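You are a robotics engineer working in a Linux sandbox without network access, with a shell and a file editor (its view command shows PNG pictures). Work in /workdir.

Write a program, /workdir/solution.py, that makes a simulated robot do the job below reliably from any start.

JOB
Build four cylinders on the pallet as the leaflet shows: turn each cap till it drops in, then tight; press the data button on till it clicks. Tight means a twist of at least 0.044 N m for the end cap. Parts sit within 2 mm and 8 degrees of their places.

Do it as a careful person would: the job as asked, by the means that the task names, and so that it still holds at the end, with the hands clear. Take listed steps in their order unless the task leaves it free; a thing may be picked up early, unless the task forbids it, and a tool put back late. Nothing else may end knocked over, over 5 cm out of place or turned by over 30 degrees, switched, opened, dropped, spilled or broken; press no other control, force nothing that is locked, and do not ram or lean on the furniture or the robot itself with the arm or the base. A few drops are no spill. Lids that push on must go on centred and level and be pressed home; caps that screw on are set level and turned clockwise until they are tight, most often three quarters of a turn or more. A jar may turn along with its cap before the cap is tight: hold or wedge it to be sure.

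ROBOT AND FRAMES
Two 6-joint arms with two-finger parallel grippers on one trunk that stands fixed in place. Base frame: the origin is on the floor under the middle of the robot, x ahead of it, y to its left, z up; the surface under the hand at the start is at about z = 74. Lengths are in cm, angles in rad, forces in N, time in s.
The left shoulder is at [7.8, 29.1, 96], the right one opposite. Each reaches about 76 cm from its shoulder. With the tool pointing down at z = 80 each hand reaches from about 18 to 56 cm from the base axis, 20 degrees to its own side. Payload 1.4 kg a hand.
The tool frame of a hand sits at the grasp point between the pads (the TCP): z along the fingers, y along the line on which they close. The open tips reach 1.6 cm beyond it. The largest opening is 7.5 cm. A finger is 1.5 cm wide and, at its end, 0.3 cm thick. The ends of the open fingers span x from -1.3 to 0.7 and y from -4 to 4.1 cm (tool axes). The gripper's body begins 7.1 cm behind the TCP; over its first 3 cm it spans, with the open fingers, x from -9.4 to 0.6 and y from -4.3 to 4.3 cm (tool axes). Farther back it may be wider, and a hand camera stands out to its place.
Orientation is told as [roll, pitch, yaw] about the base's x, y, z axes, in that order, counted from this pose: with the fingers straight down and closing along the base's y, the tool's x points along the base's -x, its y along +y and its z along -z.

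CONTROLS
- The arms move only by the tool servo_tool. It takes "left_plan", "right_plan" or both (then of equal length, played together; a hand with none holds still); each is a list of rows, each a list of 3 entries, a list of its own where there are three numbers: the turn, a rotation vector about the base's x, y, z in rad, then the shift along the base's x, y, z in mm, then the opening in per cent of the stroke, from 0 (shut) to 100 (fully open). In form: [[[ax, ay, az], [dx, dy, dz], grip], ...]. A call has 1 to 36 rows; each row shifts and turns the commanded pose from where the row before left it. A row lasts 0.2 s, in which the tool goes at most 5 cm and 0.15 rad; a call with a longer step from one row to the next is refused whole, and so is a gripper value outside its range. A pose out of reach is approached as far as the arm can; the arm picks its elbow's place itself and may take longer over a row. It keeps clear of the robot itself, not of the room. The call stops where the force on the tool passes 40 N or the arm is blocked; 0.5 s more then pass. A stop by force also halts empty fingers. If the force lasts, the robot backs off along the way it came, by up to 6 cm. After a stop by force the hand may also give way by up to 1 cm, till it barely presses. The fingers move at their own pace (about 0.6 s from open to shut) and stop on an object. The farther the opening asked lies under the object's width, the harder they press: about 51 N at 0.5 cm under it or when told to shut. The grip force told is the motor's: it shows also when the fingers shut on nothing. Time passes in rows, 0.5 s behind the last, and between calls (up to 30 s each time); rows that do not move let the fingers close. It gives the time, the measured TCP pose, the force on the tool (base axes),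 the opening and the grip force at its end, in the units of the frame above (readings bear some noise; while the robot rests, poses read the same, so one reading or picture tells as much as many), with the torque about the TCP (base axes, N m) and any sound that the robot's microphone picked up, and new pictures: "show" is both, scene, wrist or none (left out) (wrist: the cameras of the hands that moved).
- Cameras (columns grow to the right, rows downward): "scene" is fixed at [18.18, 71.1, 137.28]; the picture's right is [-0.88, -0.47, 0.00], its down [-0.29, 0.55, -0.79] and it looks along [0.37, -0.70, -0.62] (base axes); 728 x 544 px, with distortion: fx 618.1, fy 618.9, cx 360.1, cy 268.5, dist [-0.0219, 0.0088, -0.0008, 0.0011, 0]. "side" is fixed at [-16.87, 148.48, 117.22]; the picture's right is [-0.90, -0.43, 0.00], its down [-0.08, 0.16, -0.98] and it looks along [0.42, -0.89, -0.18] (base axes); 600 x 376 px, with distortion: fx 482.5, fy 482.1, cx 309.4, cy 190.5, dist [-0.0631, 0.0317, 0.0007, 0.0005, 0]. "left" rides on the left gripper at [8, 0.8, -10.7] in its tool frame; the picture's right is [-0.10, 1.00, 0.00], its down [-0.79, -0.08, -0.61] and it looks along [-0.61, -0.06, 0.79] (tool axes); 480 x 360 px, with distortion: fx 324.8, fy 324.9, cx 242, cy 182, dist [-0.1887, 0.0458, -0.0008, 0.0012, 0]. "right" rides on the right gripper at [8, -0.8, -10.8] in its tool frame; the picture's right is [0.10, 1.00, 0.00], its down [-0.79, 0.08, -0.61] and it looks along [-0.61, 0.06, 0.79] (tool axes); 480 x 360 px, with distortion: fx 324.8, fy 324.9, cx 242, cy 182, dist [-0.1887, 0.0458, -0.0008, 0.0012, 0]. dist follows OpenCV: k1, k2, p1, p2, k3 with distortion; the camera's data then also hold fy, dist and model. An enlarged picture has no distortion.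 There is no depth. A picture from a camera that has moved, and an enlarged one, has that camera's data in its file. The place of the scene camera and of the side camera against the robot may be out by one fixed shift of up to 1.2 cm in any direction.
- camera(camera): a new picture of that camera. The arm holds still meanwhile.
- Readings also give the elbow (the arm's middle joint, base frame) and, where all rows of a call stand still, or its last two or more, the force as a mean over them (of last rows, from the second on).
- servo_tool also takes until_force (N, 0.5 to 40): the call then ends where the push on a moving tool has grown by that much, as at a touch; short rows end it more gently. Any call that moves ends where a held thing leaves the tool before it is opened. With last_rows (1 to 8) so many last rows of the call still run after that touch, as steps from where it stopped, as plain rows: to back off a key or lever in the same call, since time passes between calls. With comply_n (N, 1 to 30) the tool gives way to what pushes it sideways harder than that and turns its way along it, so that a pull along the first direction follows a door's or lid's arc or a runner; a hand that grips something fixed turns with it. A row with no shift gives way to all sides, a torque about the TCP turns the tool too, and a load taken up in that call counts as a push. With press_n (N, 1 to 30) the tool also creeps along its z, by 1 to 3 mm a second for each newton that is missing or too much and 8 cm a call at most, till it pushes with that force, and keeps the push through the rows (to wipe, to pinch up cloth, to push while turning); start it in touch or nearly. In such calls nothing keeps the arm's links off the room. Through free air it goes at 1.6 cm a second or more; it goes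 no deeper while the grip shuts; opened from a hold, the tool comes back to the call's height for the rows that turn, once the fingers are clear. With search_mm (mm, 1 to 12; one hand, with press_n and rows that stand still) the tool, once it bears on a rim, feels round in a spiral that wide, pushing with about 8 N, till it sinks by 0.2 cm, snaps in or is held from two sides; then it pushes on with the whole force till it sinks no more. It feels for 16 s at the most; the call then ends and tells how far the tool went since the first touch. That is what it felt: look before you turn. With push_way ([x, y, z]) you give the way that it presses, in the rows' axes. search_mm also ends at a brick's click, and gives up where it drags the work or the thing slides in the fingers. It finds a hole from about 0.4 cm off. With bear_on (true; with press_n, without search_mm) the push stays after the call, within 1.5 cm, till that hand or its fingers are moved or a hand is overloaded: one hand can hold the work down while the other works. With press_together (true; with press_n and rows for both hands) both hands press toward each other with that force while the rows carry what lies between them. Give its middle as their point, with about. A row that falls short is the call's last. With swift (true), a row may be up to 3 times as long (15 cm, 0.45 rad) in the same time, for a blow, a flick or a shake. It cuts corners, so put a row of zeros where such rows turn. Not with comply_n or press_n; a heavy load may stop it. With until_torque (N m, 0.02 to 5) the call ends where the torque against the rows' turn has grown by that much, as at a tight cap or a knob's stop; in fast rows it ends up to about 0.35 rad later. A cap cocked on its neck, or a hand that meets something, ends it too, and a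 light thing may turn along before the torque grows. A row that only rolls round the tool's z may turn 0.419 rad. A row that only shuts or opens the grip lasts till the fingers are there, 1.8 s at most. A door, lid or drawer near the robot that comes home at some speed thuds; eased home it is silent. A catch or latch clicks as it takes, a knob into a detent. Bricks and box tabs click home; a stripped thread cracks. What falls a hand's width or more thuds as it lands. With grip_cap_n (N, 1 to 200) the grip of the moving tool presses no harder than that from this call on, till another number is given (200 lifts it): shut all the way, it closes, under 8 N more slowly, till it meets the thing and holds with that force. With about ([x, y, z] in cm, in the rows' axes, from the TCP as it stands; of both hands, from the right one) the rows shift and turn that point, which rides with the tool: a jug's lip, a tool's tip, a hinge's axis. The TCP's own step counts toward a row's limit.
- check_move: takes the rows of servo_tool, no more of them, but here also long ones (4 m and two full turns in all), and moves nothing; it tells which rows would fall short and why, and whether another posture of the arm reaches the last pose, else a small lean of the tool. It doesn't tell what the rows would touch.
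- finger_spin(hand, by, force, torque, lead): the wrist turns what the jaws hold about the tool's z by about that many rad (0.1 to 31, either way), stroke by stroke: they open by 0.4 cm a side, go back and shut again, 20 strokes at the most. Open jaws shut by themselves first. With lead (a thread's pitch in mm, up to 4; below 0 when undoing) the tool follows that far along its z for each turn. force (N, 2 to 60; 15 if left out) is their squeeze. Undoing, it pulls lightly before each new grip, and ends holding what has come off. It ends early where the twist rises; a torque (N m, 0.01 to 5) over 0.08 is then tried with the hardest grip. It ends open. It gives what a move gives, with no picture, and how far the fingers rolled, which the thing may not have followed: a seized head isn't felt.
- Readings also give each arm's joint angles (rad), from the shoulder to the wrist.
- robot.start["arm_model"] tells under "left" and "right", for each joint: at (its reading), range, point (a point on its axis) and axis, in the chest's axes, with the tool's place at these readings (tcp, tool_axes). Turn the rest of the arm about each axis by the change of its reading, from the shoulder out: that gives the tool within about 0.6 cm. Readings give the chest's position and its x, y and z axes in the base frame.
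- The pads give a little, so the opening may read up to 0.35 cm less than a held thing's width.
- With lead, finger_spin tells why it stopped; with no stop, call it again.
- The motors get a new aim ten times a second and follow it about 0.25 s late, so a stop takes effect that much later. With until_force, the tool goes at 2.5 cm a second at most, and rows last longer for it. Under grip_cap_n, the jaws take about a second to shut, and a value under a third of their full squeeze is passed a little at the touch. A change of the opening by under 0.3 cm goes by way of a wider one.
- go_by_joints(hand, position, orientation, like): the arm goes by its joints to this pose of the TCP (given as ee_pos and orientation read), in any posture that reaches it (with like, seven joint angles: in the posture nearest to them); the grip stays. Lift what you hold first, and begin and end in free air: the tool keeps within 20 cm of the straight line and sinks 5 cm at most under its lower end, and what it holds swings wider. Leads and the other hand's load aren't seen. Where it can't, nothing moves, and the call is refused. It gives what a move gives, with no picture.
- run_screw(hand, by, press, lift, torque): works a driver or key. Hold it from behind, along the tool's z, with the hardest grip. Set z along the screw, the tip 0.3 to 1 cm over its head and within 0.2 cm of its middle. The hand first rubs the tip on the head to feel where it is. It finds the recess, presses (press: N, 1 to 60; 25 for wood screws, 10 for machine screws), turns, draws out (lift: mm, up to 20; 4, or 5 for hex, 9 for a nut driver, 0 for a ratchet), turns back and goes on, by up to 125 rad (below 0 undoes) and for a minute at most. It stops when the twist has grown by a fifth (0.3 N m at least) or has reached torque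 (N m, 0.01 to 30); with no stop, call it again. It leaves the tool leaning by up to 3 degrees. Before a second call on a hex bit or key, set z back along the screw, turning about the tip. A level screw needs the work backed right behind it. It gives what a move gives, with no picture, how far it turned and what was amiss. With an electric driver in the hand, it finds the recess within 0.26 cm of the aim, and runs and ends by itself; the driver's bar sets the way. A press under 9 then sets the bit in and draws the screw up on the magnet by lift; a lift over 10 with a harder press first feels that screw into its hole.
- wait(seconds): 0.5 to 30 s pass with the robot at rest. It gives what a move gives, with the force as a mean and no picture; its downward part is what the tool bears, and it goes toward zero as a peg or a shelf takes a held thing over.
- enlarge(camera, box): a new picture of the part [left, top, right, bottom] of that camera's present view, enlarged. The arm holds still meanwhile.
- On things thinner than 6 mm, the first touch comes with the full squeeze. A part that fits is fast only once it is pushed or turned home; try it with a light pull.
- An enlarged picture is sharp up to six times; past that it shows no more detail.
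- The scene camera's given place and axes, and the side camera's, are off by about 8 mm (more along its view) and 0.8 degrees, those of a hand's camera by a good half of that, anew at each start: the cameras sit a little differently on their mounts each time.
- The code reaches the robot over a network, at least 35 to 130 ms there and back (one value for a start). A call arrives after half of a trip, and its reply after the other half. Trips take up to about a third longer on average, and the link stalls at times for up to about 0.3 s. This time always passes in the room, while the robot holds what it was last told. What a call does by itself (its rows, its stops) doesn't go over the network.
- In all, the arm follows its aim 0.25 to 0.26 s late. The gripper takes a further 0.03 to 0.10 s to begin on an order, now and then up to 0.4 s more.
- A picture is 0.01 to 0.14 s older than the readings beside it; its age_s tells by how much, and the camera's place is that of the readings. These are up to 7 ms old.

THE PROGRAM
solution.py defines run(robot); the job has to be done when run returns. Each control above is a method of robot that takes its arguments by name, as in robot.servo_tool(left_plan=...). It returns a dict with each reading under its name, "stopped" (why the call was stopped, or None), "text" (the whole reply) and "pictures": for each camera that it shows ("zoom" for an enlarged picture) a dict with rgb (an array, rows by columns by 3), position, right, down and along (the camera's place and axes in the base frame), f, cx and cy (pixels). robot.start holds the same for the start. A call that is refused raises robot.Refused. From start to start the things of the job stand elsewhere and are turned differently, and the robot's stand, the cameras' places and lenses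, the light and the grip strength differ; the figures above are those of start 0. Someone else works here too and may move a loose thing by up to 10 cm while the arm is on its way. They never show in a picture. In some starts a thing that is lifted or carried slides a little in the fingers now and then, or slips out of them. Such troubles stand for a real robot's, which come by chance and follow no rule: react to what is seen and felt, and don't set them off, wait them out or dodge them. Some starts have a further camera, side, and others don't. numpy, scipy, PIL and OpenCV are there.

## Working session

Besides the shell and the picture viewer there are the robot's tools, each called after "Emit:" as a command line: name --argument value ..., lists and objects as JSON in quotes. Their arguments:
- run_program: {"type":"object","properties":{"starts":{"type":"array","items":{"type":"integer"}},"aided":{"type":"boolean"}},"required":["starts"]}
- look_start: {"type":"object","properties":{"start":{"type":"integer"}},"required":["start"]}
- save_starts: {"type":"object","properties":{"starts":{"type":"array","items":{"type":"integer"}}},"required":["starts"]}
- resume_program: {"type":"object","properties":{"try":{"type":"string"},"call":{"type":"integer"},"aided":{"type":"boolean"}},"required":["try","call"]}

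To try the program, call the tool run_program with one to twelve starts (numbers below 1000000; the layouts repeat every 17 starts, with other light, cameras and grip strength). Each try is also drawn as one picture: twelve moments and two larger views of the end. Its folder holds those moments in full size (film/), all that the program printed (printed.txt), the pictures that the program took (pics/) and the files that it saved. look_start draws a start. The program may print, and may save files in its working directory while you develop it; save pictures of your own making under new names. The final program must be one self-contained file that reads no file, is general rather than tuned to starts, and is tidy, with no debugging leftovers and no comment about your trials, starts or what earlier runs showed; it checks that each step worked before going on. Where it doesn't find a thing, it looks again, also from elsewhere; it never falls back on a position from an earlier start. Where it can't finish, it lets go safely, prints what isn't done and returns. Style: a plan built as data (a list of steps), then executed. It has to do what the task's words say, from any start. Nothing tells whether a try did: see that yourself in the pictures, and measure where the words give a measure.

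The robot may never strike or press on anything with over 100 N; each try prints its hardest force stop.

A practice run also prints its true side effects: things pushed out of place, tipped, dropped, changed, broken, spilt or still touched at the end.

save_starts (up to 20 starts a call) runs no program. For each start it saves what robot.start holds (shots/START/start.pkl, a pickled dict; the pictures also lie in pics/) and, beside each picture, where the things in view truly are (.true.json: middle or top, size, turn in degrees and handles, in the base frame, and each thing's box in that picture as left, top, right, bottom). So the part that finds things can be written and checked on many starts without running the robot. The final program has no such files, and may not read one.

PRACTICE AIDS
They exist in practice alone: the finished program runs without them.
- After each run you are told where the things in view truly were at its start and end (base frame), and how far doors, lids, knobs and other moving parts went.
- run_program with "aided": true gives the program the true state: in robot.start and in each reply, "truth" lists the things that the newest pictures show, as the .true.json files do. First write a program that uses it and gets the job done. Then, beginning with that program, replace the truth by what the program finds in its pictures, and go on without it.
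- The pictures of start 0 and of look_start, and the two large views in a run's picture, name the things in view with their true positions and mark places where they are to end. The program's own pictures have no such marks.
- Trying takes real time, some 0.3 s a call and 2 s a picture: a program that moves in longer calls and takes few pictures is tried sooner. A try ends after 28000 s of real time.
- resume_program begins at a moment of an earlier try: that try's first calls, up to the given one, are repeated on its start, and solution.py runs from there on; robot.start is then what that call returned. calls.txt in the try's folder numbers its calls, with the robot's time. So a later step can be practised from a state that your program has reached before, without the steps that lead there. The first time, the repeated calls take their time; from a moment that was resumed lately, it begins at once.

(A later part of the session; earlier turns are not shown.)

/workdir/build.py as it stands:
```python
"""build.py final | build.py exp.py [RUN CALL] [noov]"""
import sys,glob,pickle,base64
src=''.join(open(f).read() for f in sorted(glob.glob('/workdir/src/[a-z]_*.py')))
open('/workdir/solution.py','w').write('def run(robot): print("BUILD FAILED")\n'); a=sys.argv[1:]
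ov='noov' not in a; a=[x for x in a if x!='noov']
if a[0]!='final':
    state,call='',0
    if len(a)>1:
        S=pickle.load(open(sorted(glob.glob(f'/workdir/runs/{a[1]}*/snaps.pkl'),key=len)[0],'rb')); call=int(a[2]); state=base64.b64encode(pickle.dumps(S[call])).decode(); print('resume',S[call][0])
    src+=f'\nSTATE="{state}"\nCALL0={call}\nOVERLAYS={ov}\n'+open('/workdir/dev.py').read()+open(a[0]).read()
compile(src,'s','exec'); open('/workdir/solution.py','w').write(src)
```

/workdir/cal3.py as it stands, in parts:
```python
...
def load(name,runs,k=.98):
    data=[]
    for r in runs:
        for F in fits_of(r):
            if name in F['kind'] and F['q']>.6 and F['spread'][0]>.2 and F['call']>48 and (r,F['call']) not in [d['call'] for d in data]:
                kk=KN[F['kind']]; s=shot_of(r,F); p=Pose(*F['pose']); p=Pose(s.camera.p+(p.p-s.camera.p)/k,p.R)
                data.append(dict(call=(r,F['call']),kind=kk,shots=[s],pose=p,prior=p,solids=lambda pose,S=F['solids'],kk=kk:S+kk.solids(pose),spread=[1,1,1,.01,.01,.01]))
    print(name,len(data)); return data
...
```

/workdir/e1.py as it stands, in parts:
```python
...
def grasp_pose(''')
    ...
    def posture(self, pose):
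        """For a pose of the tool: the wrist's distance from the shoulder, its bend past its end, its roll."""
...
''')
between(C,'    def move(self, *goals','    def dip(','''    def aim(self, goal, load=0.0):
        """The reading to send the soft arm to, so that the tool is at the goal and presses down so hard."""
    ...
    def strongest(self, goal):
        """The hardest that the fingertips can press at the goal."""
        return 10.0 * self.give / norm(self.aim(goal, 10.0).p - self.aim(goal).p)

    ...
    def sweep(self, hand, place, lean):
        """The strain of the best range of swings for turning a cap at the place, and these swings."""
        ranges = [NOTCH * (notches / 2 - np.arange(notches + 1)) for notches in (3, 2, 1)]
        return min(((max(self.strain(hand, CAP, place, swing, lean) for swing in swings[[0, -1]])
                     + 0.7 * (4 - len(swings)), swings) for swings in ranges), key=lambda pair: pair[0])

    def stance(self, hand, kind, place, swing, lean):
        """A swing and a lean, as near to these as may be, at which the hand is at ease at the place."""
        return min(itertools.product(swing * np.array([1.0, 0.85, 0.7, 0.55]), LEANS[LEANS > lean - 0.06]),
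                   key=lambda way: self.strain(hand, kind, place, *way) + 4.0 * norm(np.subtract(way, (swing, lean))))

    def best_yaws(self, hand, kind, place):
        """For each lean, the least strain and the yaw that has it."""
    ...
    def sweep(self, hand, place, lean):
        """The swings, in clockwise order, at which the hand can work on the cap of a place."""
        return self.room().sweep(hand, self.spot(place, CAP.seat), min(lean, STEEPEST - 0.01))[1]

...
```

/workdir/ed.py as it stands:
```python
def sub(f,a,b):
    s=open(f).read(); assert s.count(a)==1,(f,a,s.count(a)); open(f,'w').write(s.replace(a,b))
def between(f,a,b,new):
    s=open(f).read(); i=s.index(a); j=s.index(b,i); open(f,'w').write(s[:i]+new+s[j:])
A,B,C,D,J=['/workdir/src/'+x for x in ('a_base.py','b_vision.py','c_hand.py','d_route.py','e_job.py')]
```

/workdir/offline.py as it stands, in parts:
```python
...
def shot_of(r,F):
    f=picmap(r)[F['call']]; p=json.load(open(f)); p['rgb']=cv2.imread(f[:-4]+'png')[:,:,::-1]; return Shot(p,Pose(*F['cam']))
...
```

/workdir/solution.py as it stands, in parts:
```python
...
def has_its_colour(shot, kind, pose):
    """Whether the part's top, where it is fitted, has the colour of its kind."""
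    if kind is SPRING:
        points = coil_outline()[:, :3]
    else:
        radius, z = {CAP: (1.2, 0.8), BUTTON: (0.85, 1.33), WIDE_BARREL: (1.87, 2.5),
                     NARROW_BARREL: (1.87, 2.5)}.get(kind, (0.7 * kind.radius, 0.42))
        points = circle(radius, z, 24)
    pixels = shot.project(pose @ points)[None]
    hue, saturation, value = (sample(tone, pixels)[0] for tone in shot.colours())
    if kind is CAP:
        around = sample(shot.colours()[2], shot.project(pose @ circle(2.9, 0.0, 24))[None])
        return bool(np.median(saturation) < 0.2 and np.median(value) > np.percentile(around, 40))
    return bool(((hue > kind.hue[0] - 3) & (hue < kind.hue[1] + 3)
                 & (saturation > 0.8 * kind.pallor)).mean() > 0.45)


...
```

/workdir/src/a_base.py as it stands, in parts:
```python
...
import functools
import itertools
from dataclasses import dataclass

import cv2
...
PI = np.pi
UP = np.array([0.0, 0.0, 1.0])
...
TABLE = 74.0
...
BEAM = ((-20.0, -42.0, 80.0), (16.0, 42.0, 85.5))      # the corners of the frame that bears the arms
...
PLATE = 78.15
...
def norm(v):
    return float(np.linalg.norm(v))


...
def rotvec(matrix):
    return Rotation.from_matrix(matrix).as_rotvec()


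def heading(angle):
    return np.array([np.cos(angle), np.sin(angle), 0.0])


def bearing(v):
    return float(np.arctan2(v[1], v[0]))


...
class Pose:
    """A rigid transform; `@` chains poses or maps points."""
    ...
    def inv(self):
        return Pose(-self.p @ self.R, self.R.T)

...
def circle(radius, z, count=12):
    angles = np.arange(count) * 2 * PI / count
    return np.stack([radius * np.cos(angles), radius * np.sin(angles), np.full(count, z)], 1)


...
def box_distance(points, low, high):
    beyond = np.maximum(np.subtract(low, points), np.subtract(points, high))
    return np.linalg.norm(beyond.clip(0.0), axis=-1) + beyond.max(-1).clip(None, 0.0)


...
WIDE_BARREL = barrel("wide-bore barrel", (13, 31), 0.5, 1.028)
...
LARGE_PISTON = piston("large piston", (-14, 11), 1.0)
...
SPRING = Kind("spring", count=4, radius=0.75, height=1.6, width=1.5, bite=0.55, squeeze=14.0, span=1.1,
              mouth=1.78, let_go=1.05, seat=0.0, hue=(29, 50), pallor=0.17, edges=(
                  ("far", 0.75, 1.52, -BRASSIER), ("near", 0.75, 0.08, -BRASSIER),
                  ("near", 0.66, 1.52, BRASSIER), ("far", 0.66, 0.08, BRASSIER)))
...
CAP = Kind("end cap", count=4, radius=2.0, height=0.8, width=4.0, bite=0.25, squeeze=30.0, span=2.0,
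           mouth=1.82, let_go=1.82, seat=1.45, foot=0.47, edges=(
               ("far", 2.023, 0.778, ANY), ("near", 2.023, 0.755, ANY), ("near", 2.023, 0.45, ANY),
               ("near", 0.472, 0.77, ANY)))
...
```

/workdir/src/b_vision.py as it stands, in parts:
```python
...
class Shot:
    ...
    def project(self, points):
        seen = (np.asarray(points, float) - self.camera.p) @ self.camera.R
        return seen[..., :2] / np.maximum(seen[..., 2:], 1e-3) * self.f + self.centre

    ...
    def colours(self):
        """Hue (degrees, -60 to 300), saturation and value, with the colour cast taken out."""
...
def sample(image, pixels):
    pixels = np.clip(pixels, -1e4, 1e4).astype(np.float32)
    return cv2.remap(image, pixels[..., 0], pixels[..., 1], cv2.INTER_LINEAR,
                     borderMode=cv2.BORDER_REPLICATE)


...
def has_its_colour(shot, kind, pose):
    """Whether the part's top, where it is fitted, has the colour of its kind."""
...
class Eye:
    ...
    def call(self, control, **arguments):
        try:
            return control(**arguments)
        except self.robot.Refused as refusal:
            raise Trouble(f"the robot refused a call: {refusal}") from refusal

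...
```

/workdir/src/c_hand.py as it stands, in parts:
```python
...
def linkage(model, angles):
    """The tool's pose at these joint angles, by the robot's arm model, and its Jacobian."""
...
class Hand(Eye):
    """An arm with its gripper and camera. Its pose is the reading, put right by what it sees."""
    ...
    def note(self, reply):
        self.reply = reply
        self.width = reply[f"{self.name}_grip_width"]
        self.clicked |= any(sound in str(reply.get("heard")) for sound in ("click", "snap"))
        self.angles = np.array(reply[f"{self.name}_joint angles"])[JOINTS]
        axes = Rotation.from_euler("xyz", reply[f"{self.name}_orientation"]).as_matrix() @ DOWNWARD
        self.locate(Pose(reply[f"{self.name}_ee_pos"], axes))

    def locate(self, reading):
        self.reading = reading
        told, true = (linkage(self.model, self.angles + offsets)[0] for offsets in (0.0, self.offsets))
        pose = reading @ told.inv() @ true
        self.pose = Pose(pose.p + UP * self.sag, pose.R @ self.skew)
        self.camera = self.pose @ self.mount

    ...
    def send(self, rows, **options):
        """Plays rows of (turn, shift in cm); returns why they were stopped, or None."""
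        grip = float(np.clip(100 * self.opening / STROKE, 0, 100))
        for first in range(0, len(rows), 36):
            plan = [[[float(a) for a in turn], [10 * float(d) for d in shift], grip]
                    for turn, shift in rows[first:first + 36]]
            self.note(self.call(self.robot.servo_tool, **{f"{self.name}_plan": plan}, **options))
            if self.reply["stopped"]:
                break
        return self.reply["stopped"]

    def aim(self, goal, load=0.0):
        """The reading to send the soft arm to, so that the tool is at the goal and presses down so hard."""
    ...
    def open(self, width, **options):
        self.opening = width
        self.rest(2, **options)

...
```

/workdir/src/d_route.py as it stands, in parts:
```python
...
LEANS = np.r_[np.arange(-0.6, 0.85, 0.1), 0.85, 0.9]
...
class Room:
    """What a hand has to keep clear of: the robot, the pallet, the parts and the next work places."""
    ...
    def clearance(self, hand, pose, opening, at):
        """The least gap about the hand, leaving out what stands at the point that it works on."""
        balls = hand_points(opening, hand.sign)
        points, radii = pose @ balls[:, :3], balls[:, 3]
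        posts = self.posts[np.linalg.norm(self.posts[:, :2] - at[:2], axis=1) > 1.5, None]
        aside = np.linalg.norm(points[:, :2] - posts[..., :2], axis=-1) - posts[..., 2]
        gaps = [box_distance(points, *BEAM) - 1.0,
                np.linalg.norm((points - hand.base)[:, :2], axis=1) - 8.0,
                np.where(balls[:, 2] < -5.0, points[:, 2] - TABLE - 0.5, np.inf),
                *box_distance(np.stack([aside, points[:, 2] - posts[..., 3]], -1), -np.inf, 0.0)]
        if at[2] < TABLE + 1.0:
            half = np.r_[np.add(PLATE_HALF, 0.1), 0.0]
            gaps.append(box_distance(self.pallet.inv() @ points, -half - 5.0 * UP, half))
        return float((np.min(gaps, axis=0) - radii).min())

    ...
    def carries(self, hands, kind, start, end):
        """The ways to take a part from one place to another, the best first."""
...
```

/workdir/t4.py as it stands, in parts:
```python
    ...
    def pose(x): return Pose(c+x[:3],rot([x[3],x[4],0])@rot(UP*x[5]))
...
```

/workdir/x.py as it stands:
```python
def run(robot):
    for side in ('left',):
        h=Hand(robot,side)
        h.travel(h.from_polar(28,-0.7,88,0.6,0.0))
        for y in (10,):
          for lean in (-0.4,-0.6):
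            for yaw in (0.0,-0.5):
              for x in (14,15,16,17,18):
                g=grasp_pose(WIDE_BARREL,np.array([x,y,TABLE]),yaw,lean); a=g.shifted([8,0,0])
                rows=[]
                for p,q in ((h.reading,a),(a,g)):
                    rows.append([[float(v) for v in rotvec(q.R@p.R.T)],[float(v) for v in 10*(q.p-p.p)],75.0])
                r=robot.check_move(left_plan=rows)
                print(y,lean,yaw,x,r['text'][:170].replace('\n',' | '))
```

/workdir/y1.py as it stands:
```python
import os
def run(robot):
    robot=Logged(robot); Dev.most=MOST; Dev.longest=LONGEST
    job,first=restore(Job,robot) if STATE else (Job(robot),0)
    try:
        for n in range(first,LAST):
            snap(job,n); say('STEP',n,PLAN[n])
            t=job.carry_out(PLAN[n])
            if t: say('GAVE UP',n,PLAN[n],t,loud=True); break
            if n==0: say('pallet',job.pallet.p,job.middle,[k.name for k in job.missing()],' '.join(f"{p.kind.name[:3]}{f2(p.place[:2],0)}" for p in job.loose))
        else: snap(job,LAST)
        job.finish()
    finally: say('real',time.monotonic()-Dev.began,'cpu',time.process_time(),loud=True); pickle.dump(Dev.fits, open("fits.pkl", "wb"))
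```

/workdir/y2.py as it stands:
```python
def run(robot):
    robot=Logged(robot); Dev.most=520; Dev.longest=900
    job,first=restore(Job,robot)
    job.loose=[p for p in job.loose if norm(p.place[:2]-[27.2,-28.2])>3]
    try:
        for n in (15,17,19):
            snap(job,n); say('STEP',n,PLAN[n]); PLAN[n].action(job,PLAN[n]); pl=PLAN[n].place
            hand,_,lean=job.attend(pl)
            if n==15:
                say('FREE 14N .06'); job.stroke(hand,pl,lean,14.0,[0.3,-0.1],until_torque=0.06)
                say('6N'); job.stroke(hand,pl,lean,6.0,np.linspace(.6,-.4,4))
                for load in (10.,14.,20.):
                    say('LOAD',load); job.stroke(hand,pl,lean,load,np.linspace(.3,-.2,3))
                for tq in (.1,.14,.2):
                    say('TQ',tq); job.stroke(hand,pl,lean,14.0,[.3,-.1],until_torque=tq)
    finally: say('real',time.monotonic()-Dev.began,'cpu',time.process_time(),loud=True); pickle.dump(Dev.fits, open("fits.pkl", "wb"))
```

```bash
cd /workdir && grep -B2 -h "row 2 (row 2: the arm can't take" runs/040_start28*/log.txt runs/040_start29*/log.txt | cut -c1-120 | head -12; cat > e2.py <<'E'
exec(open('ed.py').read())
sub(D,'gaps = [box_distance(points, *BEAM) - 1.0,','gaps = [box_distance(points, *BEAM) - 0.4,')
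E
python3 e2.py; python3 build.py final; cat > t7.py <<'E'
exec(open('offline.py').read())
import time
S=pickle.load(open('shots/0/start.pkl','rb'))
class R: start=S
hs=[Hand(R,s) for s in ('left','right')]
room=Room(0.0,Pose([45,-20,PLATE]),[[] for _ in range(5)],[],[])
for kind in (WIDE_BARREL,LARGE_PISTON,SPRING,CAP):
    row=[]
    for x in (16.5,17,17.5,18,60,64,68,70,72,74,75,76,77):
        p=np.array([x,20,TABLE]); b=min((s+abs(l-.2)+4*max(0,l-.35)**2,l,yw) for h in hs for l,(s,yw) in zip(LEANS,room.best_yaws(h,kind,p)))
        row.append(f'{x}: --' if b[0]==np.inf else f'{x}: {b[0]:.1f} {b[1]:.2f}')
    print(kind.name[:6],' | '.join(row))
h=hs[0]
for r in (30,40,46,50,53,56,58,60,61.5,63,65):
    room=Room(0.0,Pose([r,20,PLATE]),[[] for _ in range(5)],[],[])
    end=h.base*[1,1,0]+r*heading(-0.4)+UP*(PLATE+CAP.seat)
    t=time.time(); w=room.carries([h],CAP,end,end)[:1]
    if w:
        w=w[0]; sw=room.sweep(h,end,w.lean)[1]; st=room.stance(h,WIDE_BARREL,end-UP*CAP.seat,PI/4,w.lean)
        g=grasp_pose(CAP,end,bearing(end-h.base)+sw[0],w.lean)
        print(r,'cost %.1f lean %.2f'%(w.cost,w.lean),sw.round(2),'span %.1f'%h.posture(g)[0],'pinch',np.round(st,2),'span %.1f'%h.posture(grasp_pose(WIDE_BARREL,end-UP*1.85,bearing(end-h.base)+st[0],st[1]))[0],'strongest %.1f'%h.strongest(g),'%.2fs'%(time.time()-t),end=' ')
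    end=end-UP*1.9
    w=room.carries([h],LARGE_PISTON,np.array([40,20,TABLE]),end)[:1]
    if w: print('| piston %.1f lean %.2f'%(w[0].cost,w[0].lean))
# aim round trip
h.offsets=np.radians([0,.6,-1.5,3,-3,2]); h.locate(h.reading)
print(norm(h.aim(h.pose).p-h.reading.p))
for q in ([.9,1.1,.8,.9,1.2,-.8],[-.2,.3,2.0,.2,2.0,1.2]):
    q=np.array(q); T0=h.reading@linkage(h.model,h.angles)[0].inv()
    t=time.time(); a=h.aim(T0@linkage(h.model,q+h.offsets)[0]); t=time.time()-t; b=T0@linkage(h.model,q)[0]
    print(norm(a.p-b.p),norm(rotvec(a.R@b.R.T)),t)
E
python3 t7.py
```

```text
[1317 1396s]   fit 1317 pallet [47.34,11.58,76.87] moved [0.0,-0.0,0.0] yaw -13.92 tilt [1.8,1.5] q 0.88 351
[1317 1396s]   level r q [0.771,1.293,0.0,0.335,1.403,1.37,-0.796] skew [5.33,-5.14,-1.37] sag 0.99 P
[1318 1399s]     r 5 d [0.1,0.45,-3.64] w [-0.05,0.04,-0.02] -> [42.86,6.36,82.55] F [3.8,2.7,-1.7] T [-0.13,0.02,0.0] g
[1318 1399s] grasp err [-0.08,-0.53,2.89]
[1319 1400s]     r 11 d [0.08,0.53,-2.69] w [-0.04,0.03,-0.02] -> [42.95,6.55,83.96] F [-3.8,-2.6,1.8] T [0.07,-0.04,0.0
--
[1320 1401s]     r 13 d [-0.01,0.34,-4.1] w [-0.06,0.04,-0.02] -> [43.01,6.51,85.15] F [-1.5,-1.7,0.9] T [0.06,-0.09,0.0
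[1320 1401s] grasp err [0.07,-0.38,5.49]
[1321 1402s]     r 14 d [-0.07,0.38,-5.29] w [-0.06,0.05,-0.02] -> [43.2,6.81,86.79] F [-1.6,-1.5,2.6] T [0.05,-0.08,-0.
--
[1407 1530s]   fit 1407 end cap [43.56,7.69,79.58] moved [-0.09,0.2,-0.34] tilt [0.3,0.2] q 0.97 64
[1407 1530s] inspect end cap [-0.02,0.09,-0.03] [0.36,-0.08] 0.98 64 barrel 41.6,7.7 z78.7 y-76 t0 cap 41.6,7.7 z80.0 y-
wide-b 16.5: -- | 17: 4.0 -0.60 | 17.5: 2.4 -0.60 | 18: 1.7 -0.50 | 60: 0.3 0.40 | 64: 0.6 0.60 | 68: 1.2 0.70 | 70: 1.5 0.80 | 72: 2.2 0.85 | 74: 4.3 0.85 | 75: 6.3 0.90 | 76: -- | 77: --
large  16.5: 4.0 -0.60 | 17: 2.1 -0.60 | 17.5: 1.8 -0.60 | 18: 0.9 -0.50 | 60: 0.3 0.40 | 64: 0.6 0.60 | 68: 1.2 0.70 | 70: 1.5 0.80 | 72: 2.2 0.85 | 74: 4.2 0.85 | 75: 5.6 0.90 | 76: -- | 77: --
spring 16.5: 3.9 -0.60 | 17: 3.4 -0.50 | 17.5: 1.7 -0.50 | 18: 0.9 -0.50 | 60: 0.3 0.40 | 64: 0.6 0.60 | 68: 1.2 0.70 | 70: 1.5 0.80 | 72: 2.6 0.85 | 74: 4.6 0.85 | 75: 7.5 0.90 | 76: -- | 77: --
end ca 16.5: -- | 17: -- | 17.5: 3.5 -0.50 | 18: 1.7 -0.50 | 60: 0.3 0.40 | 64: 0.6 0.60 | 68: 1.1 0.70 | 70: 1.6 0.80 | 72: 2.9 0.80 | 74: 6.0 0.85 | 75: -- | 76: -- | 77: --
30 cost 0.8 lean 0.20 [ 0.79  0.26 -0.26 -0.79] span 29.4 pinch [0.79 0.2 ] span 29.0 strongest 46.6 0.10s | piston 0.8 lean 0.30
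40 cost 0.9 lean 0.20 [ 0.79  0.26 -0.26 -0.79] span 38.9 pinch [0.79 0.2 ] span 38.6 strongest 34.2 0.10s 46 cost 0.9 lean 0.20 [ 0.79  0.26 -0.26 -0.79] span 44.7 pinch [0.79 0.2 ] span 44.5 strongest 28.5 0.09s 50 cost 1.2 lean 0.40 [ 0.79  0.26 -0.26 -0.79] span 45.1 pinch [0.79 0.4 ] span 44.9 strongest 21.2 0.08s | piston 0.6 lean 0.30
53 cost 1.6 lean 0.50 [ 0.79  0.26 -0.26 -0.79] span 46.3 pinch [0.79 0.5 ] span 46.1 strongest 18.3 0.06s | piston 0.8 lean 0.40
56 cost 2.7 lean 0.60 [ 0.79  0.26 -0.26 -0.79] span 47.5 pinch [0.79 0.6 ] span 47.3 strongest 16.0 0.06s | piston 1.2 lean 0.50
58 cost 3.7 lean 0.70 [ 0.79  0.26 -0.26 -0.79] span 47.7 pinch [0.79 0.7 ] span 47.6 strongest 14.5 0.05s | piston 1.8 lean 0.60
60 cost 4.6 lean 0.70 [ 0.52  0.   -0.52] span 47.4 pinch [0.67 0.8 ] span 46.6 strongest 12.8 0.05s | piston 2.2 lean 0.60
61.5 cost 5.3 lean 0.80 [ 0.52  0.   -0.52] span 46.8 pinch [0.55 0.8 ] span 46.9 strongest 11.7 0.06s | piston 2.6 lean 0.70
63 cost 6.5 lean 0.80 [ 0.52  0.   -0.52] span 48.3 pinch [0.43 0.8 ] span 47.5 strongest 11.4 0.05s | piston 3.3 lean 0.70
65 cost 8.4 lean 0.80 [ 0.26 -0.26] span 48.7 pinch [0.43 0.8 ] span 49.5 strongest 10.4 0.04s | piston 4.1 lean 0.80
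1.4210854715202004e-14
0.0003075495873327135 4.186450187971841e-06 0.009535074234008789
7.414864285706719e-05 1.8138127084471079e-06 0.008902549743652344
```

```bash
cd /workdir && cat offline.py | head -40; cat > e3.py <<'E'
exec(open('ed.py').read())
sub(A,'import itertools\n','import itertools\nimport re\n')
between(C,'        for first in range(0, len(rows), 36):','    def aim(','''        shortfalls = 0
        while rows:
            plan = [[[float(a) for a in turn], [10 * float(d) for d in shift], grip] for turn, shift in rows[:36]]
            self.note(self.call(self.robot.servo_tool, **{f"{self.name}_plan": plan}, **options))
            short = re.search(r"out of reach.*?row (\\d+)", self.reply["text"])     # such a row is the call's last
            rows, shortfalls = rows[int(short[1]) if short else 36:], shortfalls + bool(short)
            if self.reply["stopped"] or shortfalls > 8:
                return self.reply["stopped"] or "out of reach"
        return None

''')
E
python3 e3.py; python3 build.py final; cat > an17.py <<'E'
exec(open('offline.py').read())
for d in sorted(glob.glob('runs/040*')):
    F=[f for f in pickle.load(open(d+'/fits.pkl','rb')) if f['kind']=='end cap' and f['spread'][2]==0.4]
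    by={}
    for f in F: by.setdefault(f['call'],[]).append(f)
    res=[]
    for c,fs in by.items():
        f=max(fs,key=lambda f:f['q'])
        try: sh=shot_of(d,f)
        except Exception as e: print(e); break
        ok=has_its_colour(sh,CAP,Pose(*f['pose']))
        res.append(ok)
        if not ok: print('  ',d,c,round(f['q'],2),np.round(f['pose'][0],2))
    print(d,len(res),sum(res))
E
python3 an17.py
```

```text
"""helpers to use src/ offline"""
import glob,json,pickle,os
src=''.join(open(f).read() for f in sorted(glob.glob('/workdir/src/[a-z]_*.py')))
exec(compile(src,'src','exec'))
def pic(run,n):
    f=glob.glob(f'{run}/pics/{n:03d}_*.json')[0]; p=json.load(open(f)); p['rgb']=cv2.imread(f[:-4]+'png')[:,:,::-1]; return p
def campose(p):
    u,_,v=np.linalg.svd(np.array([p[a] for a in ('right','down','along')]).T); return Pose(p['position'],u@v)
def draw(shot,outline,pose,solids=(),image=None,k=2):
    im=cv2.resize(shot.rgb,None,fx=k,fy=k).astype(np.uint8)[:,:,::-1].copy()
    pts,px,n,c=visible_part(shot,outline,pose,solids)
    if len(px):
        d=nearest_edges(shot.rgb if image is None else image,px,n,c,2.5)
        for a,e in zip(px,d): cv2.circle(im,tuple(int(q) for q in (a*k+(k-1)/2).round()),k,(255,255,0) if abs(e)<1.1 else (255,0,255),-1)
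    return im
def rundir(r): return sorted(glob.glob(f'/workdir/runs/{r}*'),key=len)[0]
@functools.lru_cache(None)
def picmap(r):
    d=rundir(r); calls=[int(l.split()[0]) for l in open(d+'/calls.txt') if l.split()[-1]=='enlarge']; pics=sorted(glob.glob(d+'/pics/*_zoom.json'),key=lambda f:int(os.path.basename(f).split('_')[0]))
    return dict(zip(calls[::-1],pics[::-1]))
def shot_of(r,F):
    f=picmap(r)[F['call']]; p=json.load(open(f)); p['rgb']=cv2.imread(f[:-4]+'png')[:,:,::-1]; return Shot(p,Pose(*F['cam']))
def fits_of(r): return pickle.load(open(rundir(r)+'/fits.pkl','rb'))
KN={k.name:k for k in KINDS}
list index out of range
runs/040_start17 0 0
list index out of range
runs/040_start19 0 0
runs/040_start21 0 0
runs/040_start24 0 0
runs/040_start25 0 0
runs/040_start26 0 0
list index out of range
runs/040_start27 0 0
list index out of range
runs/040_start28 0 0
list index out of range
runs/040_start29 0 0
list index out of range
runs/040_start31 0 0
runs/040_start32 0 0
list index out of range
runs/040_start33 0 0
```

```bash
cd /workdir && sed -i 's/sh=shot_of(d,f)/sh=shot_of(d[5:],f)/' an17.py && python3 an17.py; df -h /workdir | tail -1; du -sh runs
```

```text
   runs/040_start17 1005 0.89 [61.26  2.66 79.6 ]
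   runs/040_start17 1061 0.89 [61.3   2.75 79.62]
   runs/040_start17 1110 0.86 [61.16  2.63 79.63]
   runs/040_start17 1194 0.92 [61.21  2.52 79.61]
   runs/040_start17 1202 0.47 [61.34  2.33 79.53]
   runs/040_start17 1262 0.89 [61.24  2.65 79.63]
   runs/040_start17 1270 0.91 [61.31  2.57 79.59]
   runs/040_start17 1278 0.88 [61.26  2.57 79.62]
runs/040_start17 70 62
runs/040_start19 1 1
runs/040_start21 0 0
runs/040_start24 0 0
runs/040_start25 0 0
runs/040_start26 0 0
runs/040_start27 36 36
   runs/040_start28 1149 0.85 [48.72  6.39 80.01]
   runs/040_start28 1168 0.89 [48.58  6.14 79.97]
runs/040_start28 50 48
   runs/040_start29 863 0.89 [54.39  0.46 79.16]
   runs/040_start29 868 0.87 [54.39  0.53 79.17]
   runs/040_start29 871 0.49 [53.85  0.79 79.6 ]
   runs/040_start29 883 0.82 [54.35  0.56 79.2 ]
   runs/040_start29 886 0.83 [54.21  0.66 79.13]
   runs/040_start29 891 0.9 [54.13  0.64 79.12]
   runs/040_start29 894 0.75 [54.05  0.56 79.11]
   runs/040_start29 899 0.87 [54.11  0.58 79.12]
   runs/040_start29 1110 0.79 [47.41  3.24 79.15]
   runs/040_start29 1115 0.7 [47.56  4.6  79.26]
   runs/040_start29 1118 0.62 [47.67  4.85 79.31]
runs/040_start29 25 14
   runs/040_start31 1098 0.96 [47.18 16.07 80.  ]
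   runs/040_start31 1117 0.9 [47.2  15.8  79.99]
runs/040_start31 52 50
runs/040_start32 0 0
runs/040_start33 29 29
/dev/vda        252G  5.6G   76G   7% /
4.1G	runs
```

```bash
cd /workdir && cat > an17.py <<'E'
exec(open('offline.py').read())
for d in sorted(glob.glob('runs/040*')):
    F=[f for f in pickle.load(open(d+'/fits.pkl','rb')) if f['kind']=='end cap' and f['spread'][2]==0.4]
    by={}
    for f in F: by.setdefault(f['call'],[]).append(f)
    res=[]
    for c,fs in by.items():
        f=max(fs,key=lambda f:f['q']); sh=shot_of(d[5:],f); pose=Pose(*f['pose'])
        s=sample(sh.colours()[1],sh.project(pose@circle(1.2,.8,24))[None])[0]
        res.append((np.median(s),pose.p[2]))
    res=np.array(res)
    if len(res): print(d,len(res),np.sort(res[:,0])[-14:].round(2),'z low',np.sort(res[:,1])[:3].round(2))
E
python3 an17.py
```

```text
runs/040_start17 70 [0.05 0.05 0.05 0.05 0.05 0.05 0.06 0.06 0.06 0.06 0.06 0.06 0.06 0.06] z low [79.53 79.57 79.58]
runs/040_start19 1 [0.02] z low [79.96]
runs/040_start27 36 [0.06 0.06 0.06 0.06 0.06 0.06 0.06 0.07 0.07 0.07 0.07 0.07 0.08 0.08] z low [79.47 79.47 79.47]
runs/040_start28 50 [0.06 0.06 0.07 0.07 0.07 0.07 0.07 0.07 0.08 0.08 0.08 0.08 0.08 0.1 ] z low [79.13 79.31 79.47]
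runs/040_start29 25 [0.05 0.05 0.06 0.7  0.75 0.78 0.82 0.93 0.94 0.94 0.94 0.94 0.95 0.95] z low [79.11 79.12 79.12]
runs/040_start31 52 [0.06 0.06 0.06 0.06 0.06 0.06 0.07 0.07 0.07 0.07 0.08 0.08 0.08 0.1 ] z low [79.49 79.5  79.52]
runs/040_start33 29 [0.05 0.05 0.05 0.05 0.05 0.06 0.06 0.06 0.06 0.06 0.06 0.06 0.07 0.07] z low [79.5  79.55 79.55]
```

```bash
cd /workdir && cat > e4.py <<'E'
exec(open('ed.py').read())
sub(B,'return bool(np.median(saturation) < 0.2 and np.median(value) > np.percentile(around, 40))',
      'return bool(np.median(saturation) < 0.2 and (pose.p[2] > PLATE or np.median(value) > np.percentile(around, 40)))')
E
python3 e4.py; sed 's/for n in range(first,LAST):/for n in [0,3,7,11,15,16]:/' y1.py > y2.py; ( echo "LAST=23; MOST=600; LONGEST=900"; cat y2.py ) > x.py; python3 build.py x.py noov; python3 -m pyflakes solution.py 2>&1 | head
```

```text
python3.13: No module named pyflakes
```

Emit:
run_program --starts '[36,49,38,44]' --aided true

```text
start 36: the program crashed; ended at 874 s after 601 calls; force stops 0; side effects: none; picture: runs/042_start36/film.png
truly, at the start (base frame, cm): workpiece pallet middle [58.0, -9.3, 76.4], turned -174.0 degrees; wide-bore barrel middle [41.8, 6.0, 75.2], turned 60.0 degrees; large piston middle [39.9, -16.7, 75.1], turned -110.0 degrees; coil spring middle [52.4, 10.7, 74.8], turned 158.0 degrees; narrow-bore barrel middle [64.7, 23.3, 75.2], turned 112.0 degrees; small piston middle [46.1, -24.4, 75.1], turned 18.0 degrees; coil spring middle [54.4, -32.6, 74.8], turned 121.0 degrees; wide-bore barrel middle [52.1, 18.6, 75.2], turned 149.0 degrees; large piston middle [33.0, -19.5, 75.1], turned 27.0 degrees; coil spring middle [37.3, -32.6, 74.8], turned 11.0 degrees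; narrow-bore barrel middle [34.9, 17.3, 75.2], turned 93.0 degrees; small piston middle [53.3, 6.3, 75.1], turned 170.0 degrees; coil spring middle [33.8, -11.3, 74.8], turned -152.0 degrees; end cap middle [44.1, -30.3, 74.4], turned 0.0 degrees; end cap middle [53.6, -38.9, 74.4], turned 6.0 degrees; end cap middle [41.0, -37.9, 74.4], turned -123.0 degrees
truly, at the end (base frame, cm): workpiece pallet middle [58.0, -9.4, 76.4], turned -174.0 degrees; wide-bore barrel middle [41.8, 6.0, 75.2], turned 60.0 degrees; large piston middle [39.9, -16.7, 75.1], turned -110.0 degrees; coil spring middle [60.7, -3.7, 79.0], turned 104.0 degrees; narrow-bore barrel middle [64.7, 23.3, 75.2], turned 112.0 degrees; small piston middle [46.1, -24.4, 75.1], turned 18.0 degrees; coil spring middle [54.4, -32.6, 74.8], turned 121.0 degrees; wide-bore barrel middle [60.6, -3.5, 78.7], turned 103.0 degrees; large piston middle [60.6, -3.6, 78.8], turned 3.0 degrees; coil spring middle [37.3, -32.6, 74.8], turned 11.0 degrees; narrow-bore barrel middle [34.9, 17.3, 75.2], turned 93.0 degrees; small piston middle [53.3, 6.3, 75.1], turned 170.0 degrees; coil spring middle [33.8, -11.3, 74.8], turned -152.0 degrees; end cap middle [44.1, -30.3, 74.4], turned 0.0 degrees; end cap middle [53.6, -38.9, 74.4], turned 6.0 degrees; end cap middle [60.6, -3.5, 80.0], turned -143.0 degrees
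end cap at pocket 1: the end cap did not get tight
end cap at pocket 1: the end cap did not get tight
end cap at pocket 1: the end cap did not get tight
[601 874s] real 681.31 cpu 112.75
Traceback (most recent call last):
  File "solution.py", line 1987, in run
    t=job.carry_out(PLAN[n])
  File "solution.py", line 1833, in carry_out
    return step.action(self, step)
           ~~~~~~~~~~~^^^^^^^^^^^^
  File "solution.py", line 1792, in tighten
    held.append(self.twist(hand, step.place, lean, load))
                ~~~~~~~~~~^^^^^^^^^^^^^^^^^^^^^^^^^^^^^^
  File "solution.py", line 1656, in twist
    touch, top, load = self.bear_on(hand, place, self.facing(hand, place) + swing, lean, load)
                       ~~~~~~~~~~~~^^^^^^^^^^^^^^^^^^^^^^^^^^^^^^^^^^^^^^^^^^^^^^^^^^^^^^^^^^^
  File "solution.py", line 1639, in bear_on
    top = self.inspect(hand, place)[0] @ (UP * kind.height)
          ~~~~~~~~~~~~^^^^^^^^^^^^^
  File "solution.py", line 1618, in inspect
    shot = self.track_pallet(hand, (self.spot(place, 1.1), 2.9))
  File "solution.py", line 1407, in track_pallet
    shots = [hand.look()] + ([hand.look(*balls)] if balls else [])
                              ~~~~~~~~~^^^^^^^^
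  File "solution.py", line 734, in look
    return self.enlarge((corners.min(0) + corners.max(0)) / 2,
           ~~~~~~~~~~~~^^^^^^^^^^^^^^^^^^^^^^^^^^^^^^^^^^^^^^^
  File "solution.py", line 716, in enlarge
    picture = self.call(self.robot.enlarge, camera=self.name, box=box)["pictures"]["zoom"]
              ~~~~~~~~~^^^^^^^^^^^^^^^^^^^^^^^^^^^^^^^^^^^^^^^^^^^^^^^
  File "solution.py", line 708, in call
    return control(**arguments)
  File "solution.py", line 1900, in call
    if Dev.calls - CALL0 > Dev.most or time.monotonic() - Dev.began > Dev.longest: raise Watchdog("WATCHDOG")
                                                                                   ^^^^^^^^^^^^^^^^^^^^^^^^^^
<run_path>.Watchdog: WATCHDOG

start 49: the program ran to its end; ended at 337 s after 316 calls; force stops 0; side effects: none; picture: runs/042_start49/film.png
truly, at the start (base frame, cm): workpiece pallet middle [40.3, 4.1, 76.4], turned -88.0 degrees; wide-bore barrel middle [48.8, 17.6, 75.2], turned 95.0 degrees; large piston middle [38.8, 16.5, 75.1], turned 76.0 degrees; coil spring middle [25.3, -7.9, 74.8], turned 11.0 degrees; narrow-bore barrel middle [33.8, 25.8, 75.2], turned 60.0 degrees; small piston middle [21.3, 21.1, 75.1], turned -11.0 degrees; coil spring middle [21.7, -8.7, 74.8], turned -3.0 degrees; wide-bore barrel middle [26.0, 11.9, 75.2], turned 117.0 degrees; large piston middle [41.0, 33.9, 75.1], turned 158.0 degrees; coil spring middle [46.4, -17.9, 74.8], turned 170.0 degrees; narrow-bore barrel middle [30.5, 34.3, 75.2], turned -83.0 degrees; small piston middle [18.3, 29.7, 75.1], turned -129.0 degrees; coil spring middle [31.3, -8.1, 74.8], turned 72.0 degrees; end cap middle [28.8, -14.7, 74.4], turned 64.0 degrees; end cap middle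 [22.4, 3.0, 74.4], turned 17.0 degrees; end cap middle [51.1, -7.6, 74.4], turned 89.0 degrees
truly, at the end (base frame, cm): workpiece pallet middle [40.3, 4.1, 76.4], turned -88.0 degrees; wide-bore barrel middle [46.0, 1.0, 78.7], turned 58.0 degrees; large piston middle [46.0, 1.0, 78.8], turned 60.0 degrees; coil spring middle [25.3, -7.9, 74.8], turned 11.0 degrees; narrow-bore barrel middle [33.8, 25.8, 75.2], turned 60.0 degrees; small piston middle [21.3, 21.1, 75.1], turned -11.0 degrees; coil spring middle [21.7, -8.7, 74.8], turned -3.0 degrees; wide-bore barrel middle [26.0, 11.9, 75.2], turned 117.0 degrees; large piston middle [41.0, 33.9, 75.1], turned 158.0 degrees; coil spring middle [46.1, 1.1, 79.0], turned -161.0 degrees; narrow-bore barrel middle [30.5, 34.3, 75.2], turned -83.0 degrees; small piston middle [18.3, 29.7, 75.1], turned -129.0 degrees; coil spring middle [31.3, -8.1, 74.8], turned 72.0 degrees; end cap middle [28.8, -14.7, 74.4], turned 64.0 degrees; end cap middle [22.4, 3.0, 74.4], turned 17.0 degrees; end cap middle [46.0, 1.0, 80.0], turned 62.0 degrees
[316 337s] real 278.12 cpu 37.73

start 38: the program ran to its end; ended at 242 s after 299 calls; force stops 0; side effects: none; picture: runs/042_start38/film.png
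truly, at the start (base frame, cm): workpiece pallet middle [53.7, 7.3, 76.4], turned 96.0 degrees; wide-bore barrel middle [46.2, 18.3, 75.2], turned 16.0 degrees; large piston middle [40.5, 17.9, 75.1], turned 114.0 degrees; coil spring middle [40.4, -30.3, 74.8], turned -169.0 degrees; narrow-bore barrel middle [31.2, 6.9, 75.2], turned 90.0 degrees; small piston middle [36.8, 26.8, 75.1], turned -71.0 degrees; coil spring middle [55.9, -17.3, 74.8], turned 38.0 degrees; wide-bore barrel middle [51.3, 25.6, 75.2], turned -87.0 degrees; large piston middle [39.7, -4.1, 75.1], turned -122.0 degrees; coil spring middle [29.8, 20.5, 74.8], turned -135.0 degrees; narrow-bore barrel middle [68.4, 27.1, 75.2], turned -157.0 degrees; small piston middle [59.7, 19.7, 75.1], turned 64.0 degrees; coil spring middle [48.1, -5.0, 74.8], turned -3.0 degrees; end cap middle [33.2, -28.1, 74.4], turned 121.0 degrees; end cap middle [37.4, -19.0, 74.4], turned -149.0 degrees; end cap middle [33.6, -3.5, 74.4], turned -107.0 degrees
truly, at the end (base frame, cm): workpiece pallet middle [53.7, 7.3, 76.4], turned 96.0 degrees; wide-bore barrel middle [46.2, 18.3, 75.2], turned 16.0 degrees; large piston middle [40.5, 17.9, 75.1], turned 114.0 degrees; coil spring middle [40.4, -30.3, 74.8], turned -169.0 degrees; narrow-bore barrel middle [31.2, 6.9, 75.2], turned 90.0 degrees; small piston middle [36.8, 26.8, 75.1], turned -71.0 degrees; coil spring middle [55.9, -17.3, 74.8], turned 38.0 degrees; wide-bore barrel middle [51.3, 25.6, 75.2], turned -87.0 degrees; large piston middle [39.7, -4.1, 75.1], turned -122.0 degrees; coil spring middle [29.8, 20.5, 74.8], turned -135.0 degrees; narrow-bore barrel middle [68.4, 27.1, 75.2], turned -157.0 degrees; small piston middle [59.7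, 19.7, 75.1], turned 64.0 degrees; coil spring middle [48.1, -5.0, 74.8], turned -3.0 degrees; end cap middle [33.2, -28.1, 74.4], turned 121.0 degrees; end cap middle [37.4, -19.0, 74.4], turned -149.0 degrees; end cap middle [33.6, -3.5, 74.4], turned -107.0 degrees
find the pallet and the parts: the right hand's camera does not show its fingers
find the pallet and the parts: the right hand's camera does not show its fingers
find the pallet and the parts: the right hand's camera does not show its fingers
find the pallet and the parts: the right hand's camera does not show its fingers
find the pallet and the parts: the right hand's camera does not show its fingers
find the pallet and the parts: the right hand's camera does not show its fingers
[293 235s] GAVE UP 0 find the pallet and the parts the right hand's camera does not show its fingers
[299 242s] real 180.32 cpu 25.78

start 44: the program ran to its end; ended at 336 s after 337 calls; force stops 0; side effects: none; picture: runs/042_start44/film.png
truly, at the start (base frame, cm): workpiece pallet middle [38.5, -1.0, 76.4], turned -171.0 degrees; wide-bore barrel middle [27.2, 20.6, 75.2], turned 83.0 degrees; large piston middle [26.9, 3.5, 75.1], turned -82.0 degrees; coil spring middle [33.3, 21.9, 74.8], turned -148.0 degrees; narrow-bore barrel middle [55.7, 32.5, 75.2], turned -136.0 degrees; small piston middle [27.4, 27.2, 75.1], turned -106.0 degrees; coil spring middle [38.9, -20.7, 74.8], turned 157.0 degrees; wide-bore barrel middle [38.5, 23.5, 75.2], turned 92.0 degrees; large piston middle [59.6, 24.6, 75.1], turned 85.0 degrees; coil spring middle [22.0, -3.1, 74.8], turned -136.0 degrees; narrow-bore barrel middle [46.0, 20.1, 75.2], turned 87.0 degrees; small piston middle [29.3, 37.6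, 75.1], turned 67.0 degrees; coil spring middle [18.9, 1.0, 74.8], turned 156.0 degrees; end cap middle [43.4, -33.2, 74.4], turned 91.0 degrees; end cap middle [51.7, -21.4, 74.4], turned -100.0 degrees; end cap middle [49.9, 2.9, 74.4], turned -15.0 degrees
truly, at the end (base frame, cm): workpiece pallet middle [38.5, -1.0, 76.4], turned -171.0 degrees; wide-bore barrel middle [40.9, 4.9, 78.7], turned 55.0 degrees; large piston middle [26.9, 3.5, 75.1], turned -82.0 degrees; coil spring middle [40.9, 4.9, 79.0], turned 152.0 degrees; narrow-bore barrel middle [55.7, 32.5, 75.2], turned -136.0 degrees; small piston middle [27.4, 27.2, 75.1], turned -106.0 degrees; coil spring middle [38.9, -20.7, 74.8], turned 157.0 degrees; wide-bore barrel middle [38.5, 23.5, 75.2], turned 92.0 degrees; large piston middle [40.9, 4.9, 78.8], turned 44.0 degrees; coil spring middle [22.0, -3.1, 74.8], turned -136.0 degrees; narrow-bore barrel middle [46.0, 20.1, 75.2], turned 87.0 degrees; small piston middle [29.3, 37.6, 75.1], turned 67.0 degrees; coil spring middle [18.9, 1.0, 74.8], turned 156.0 degrees; end cap middle [43.4, -33.2, 74.4], turned 91.0 degrees; end cap middle [51.7, -21.4, 74.4], turned -100.0 degrees; end cap middle [40.9, 4.9, 80.0], turned -52.0 degrees
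end cap at pocket 1: the end cap is not where it was seen
end cap at pocket 1: the end cap is not where it was seen
[337 336s] real 289.55 cpu 51.43
```

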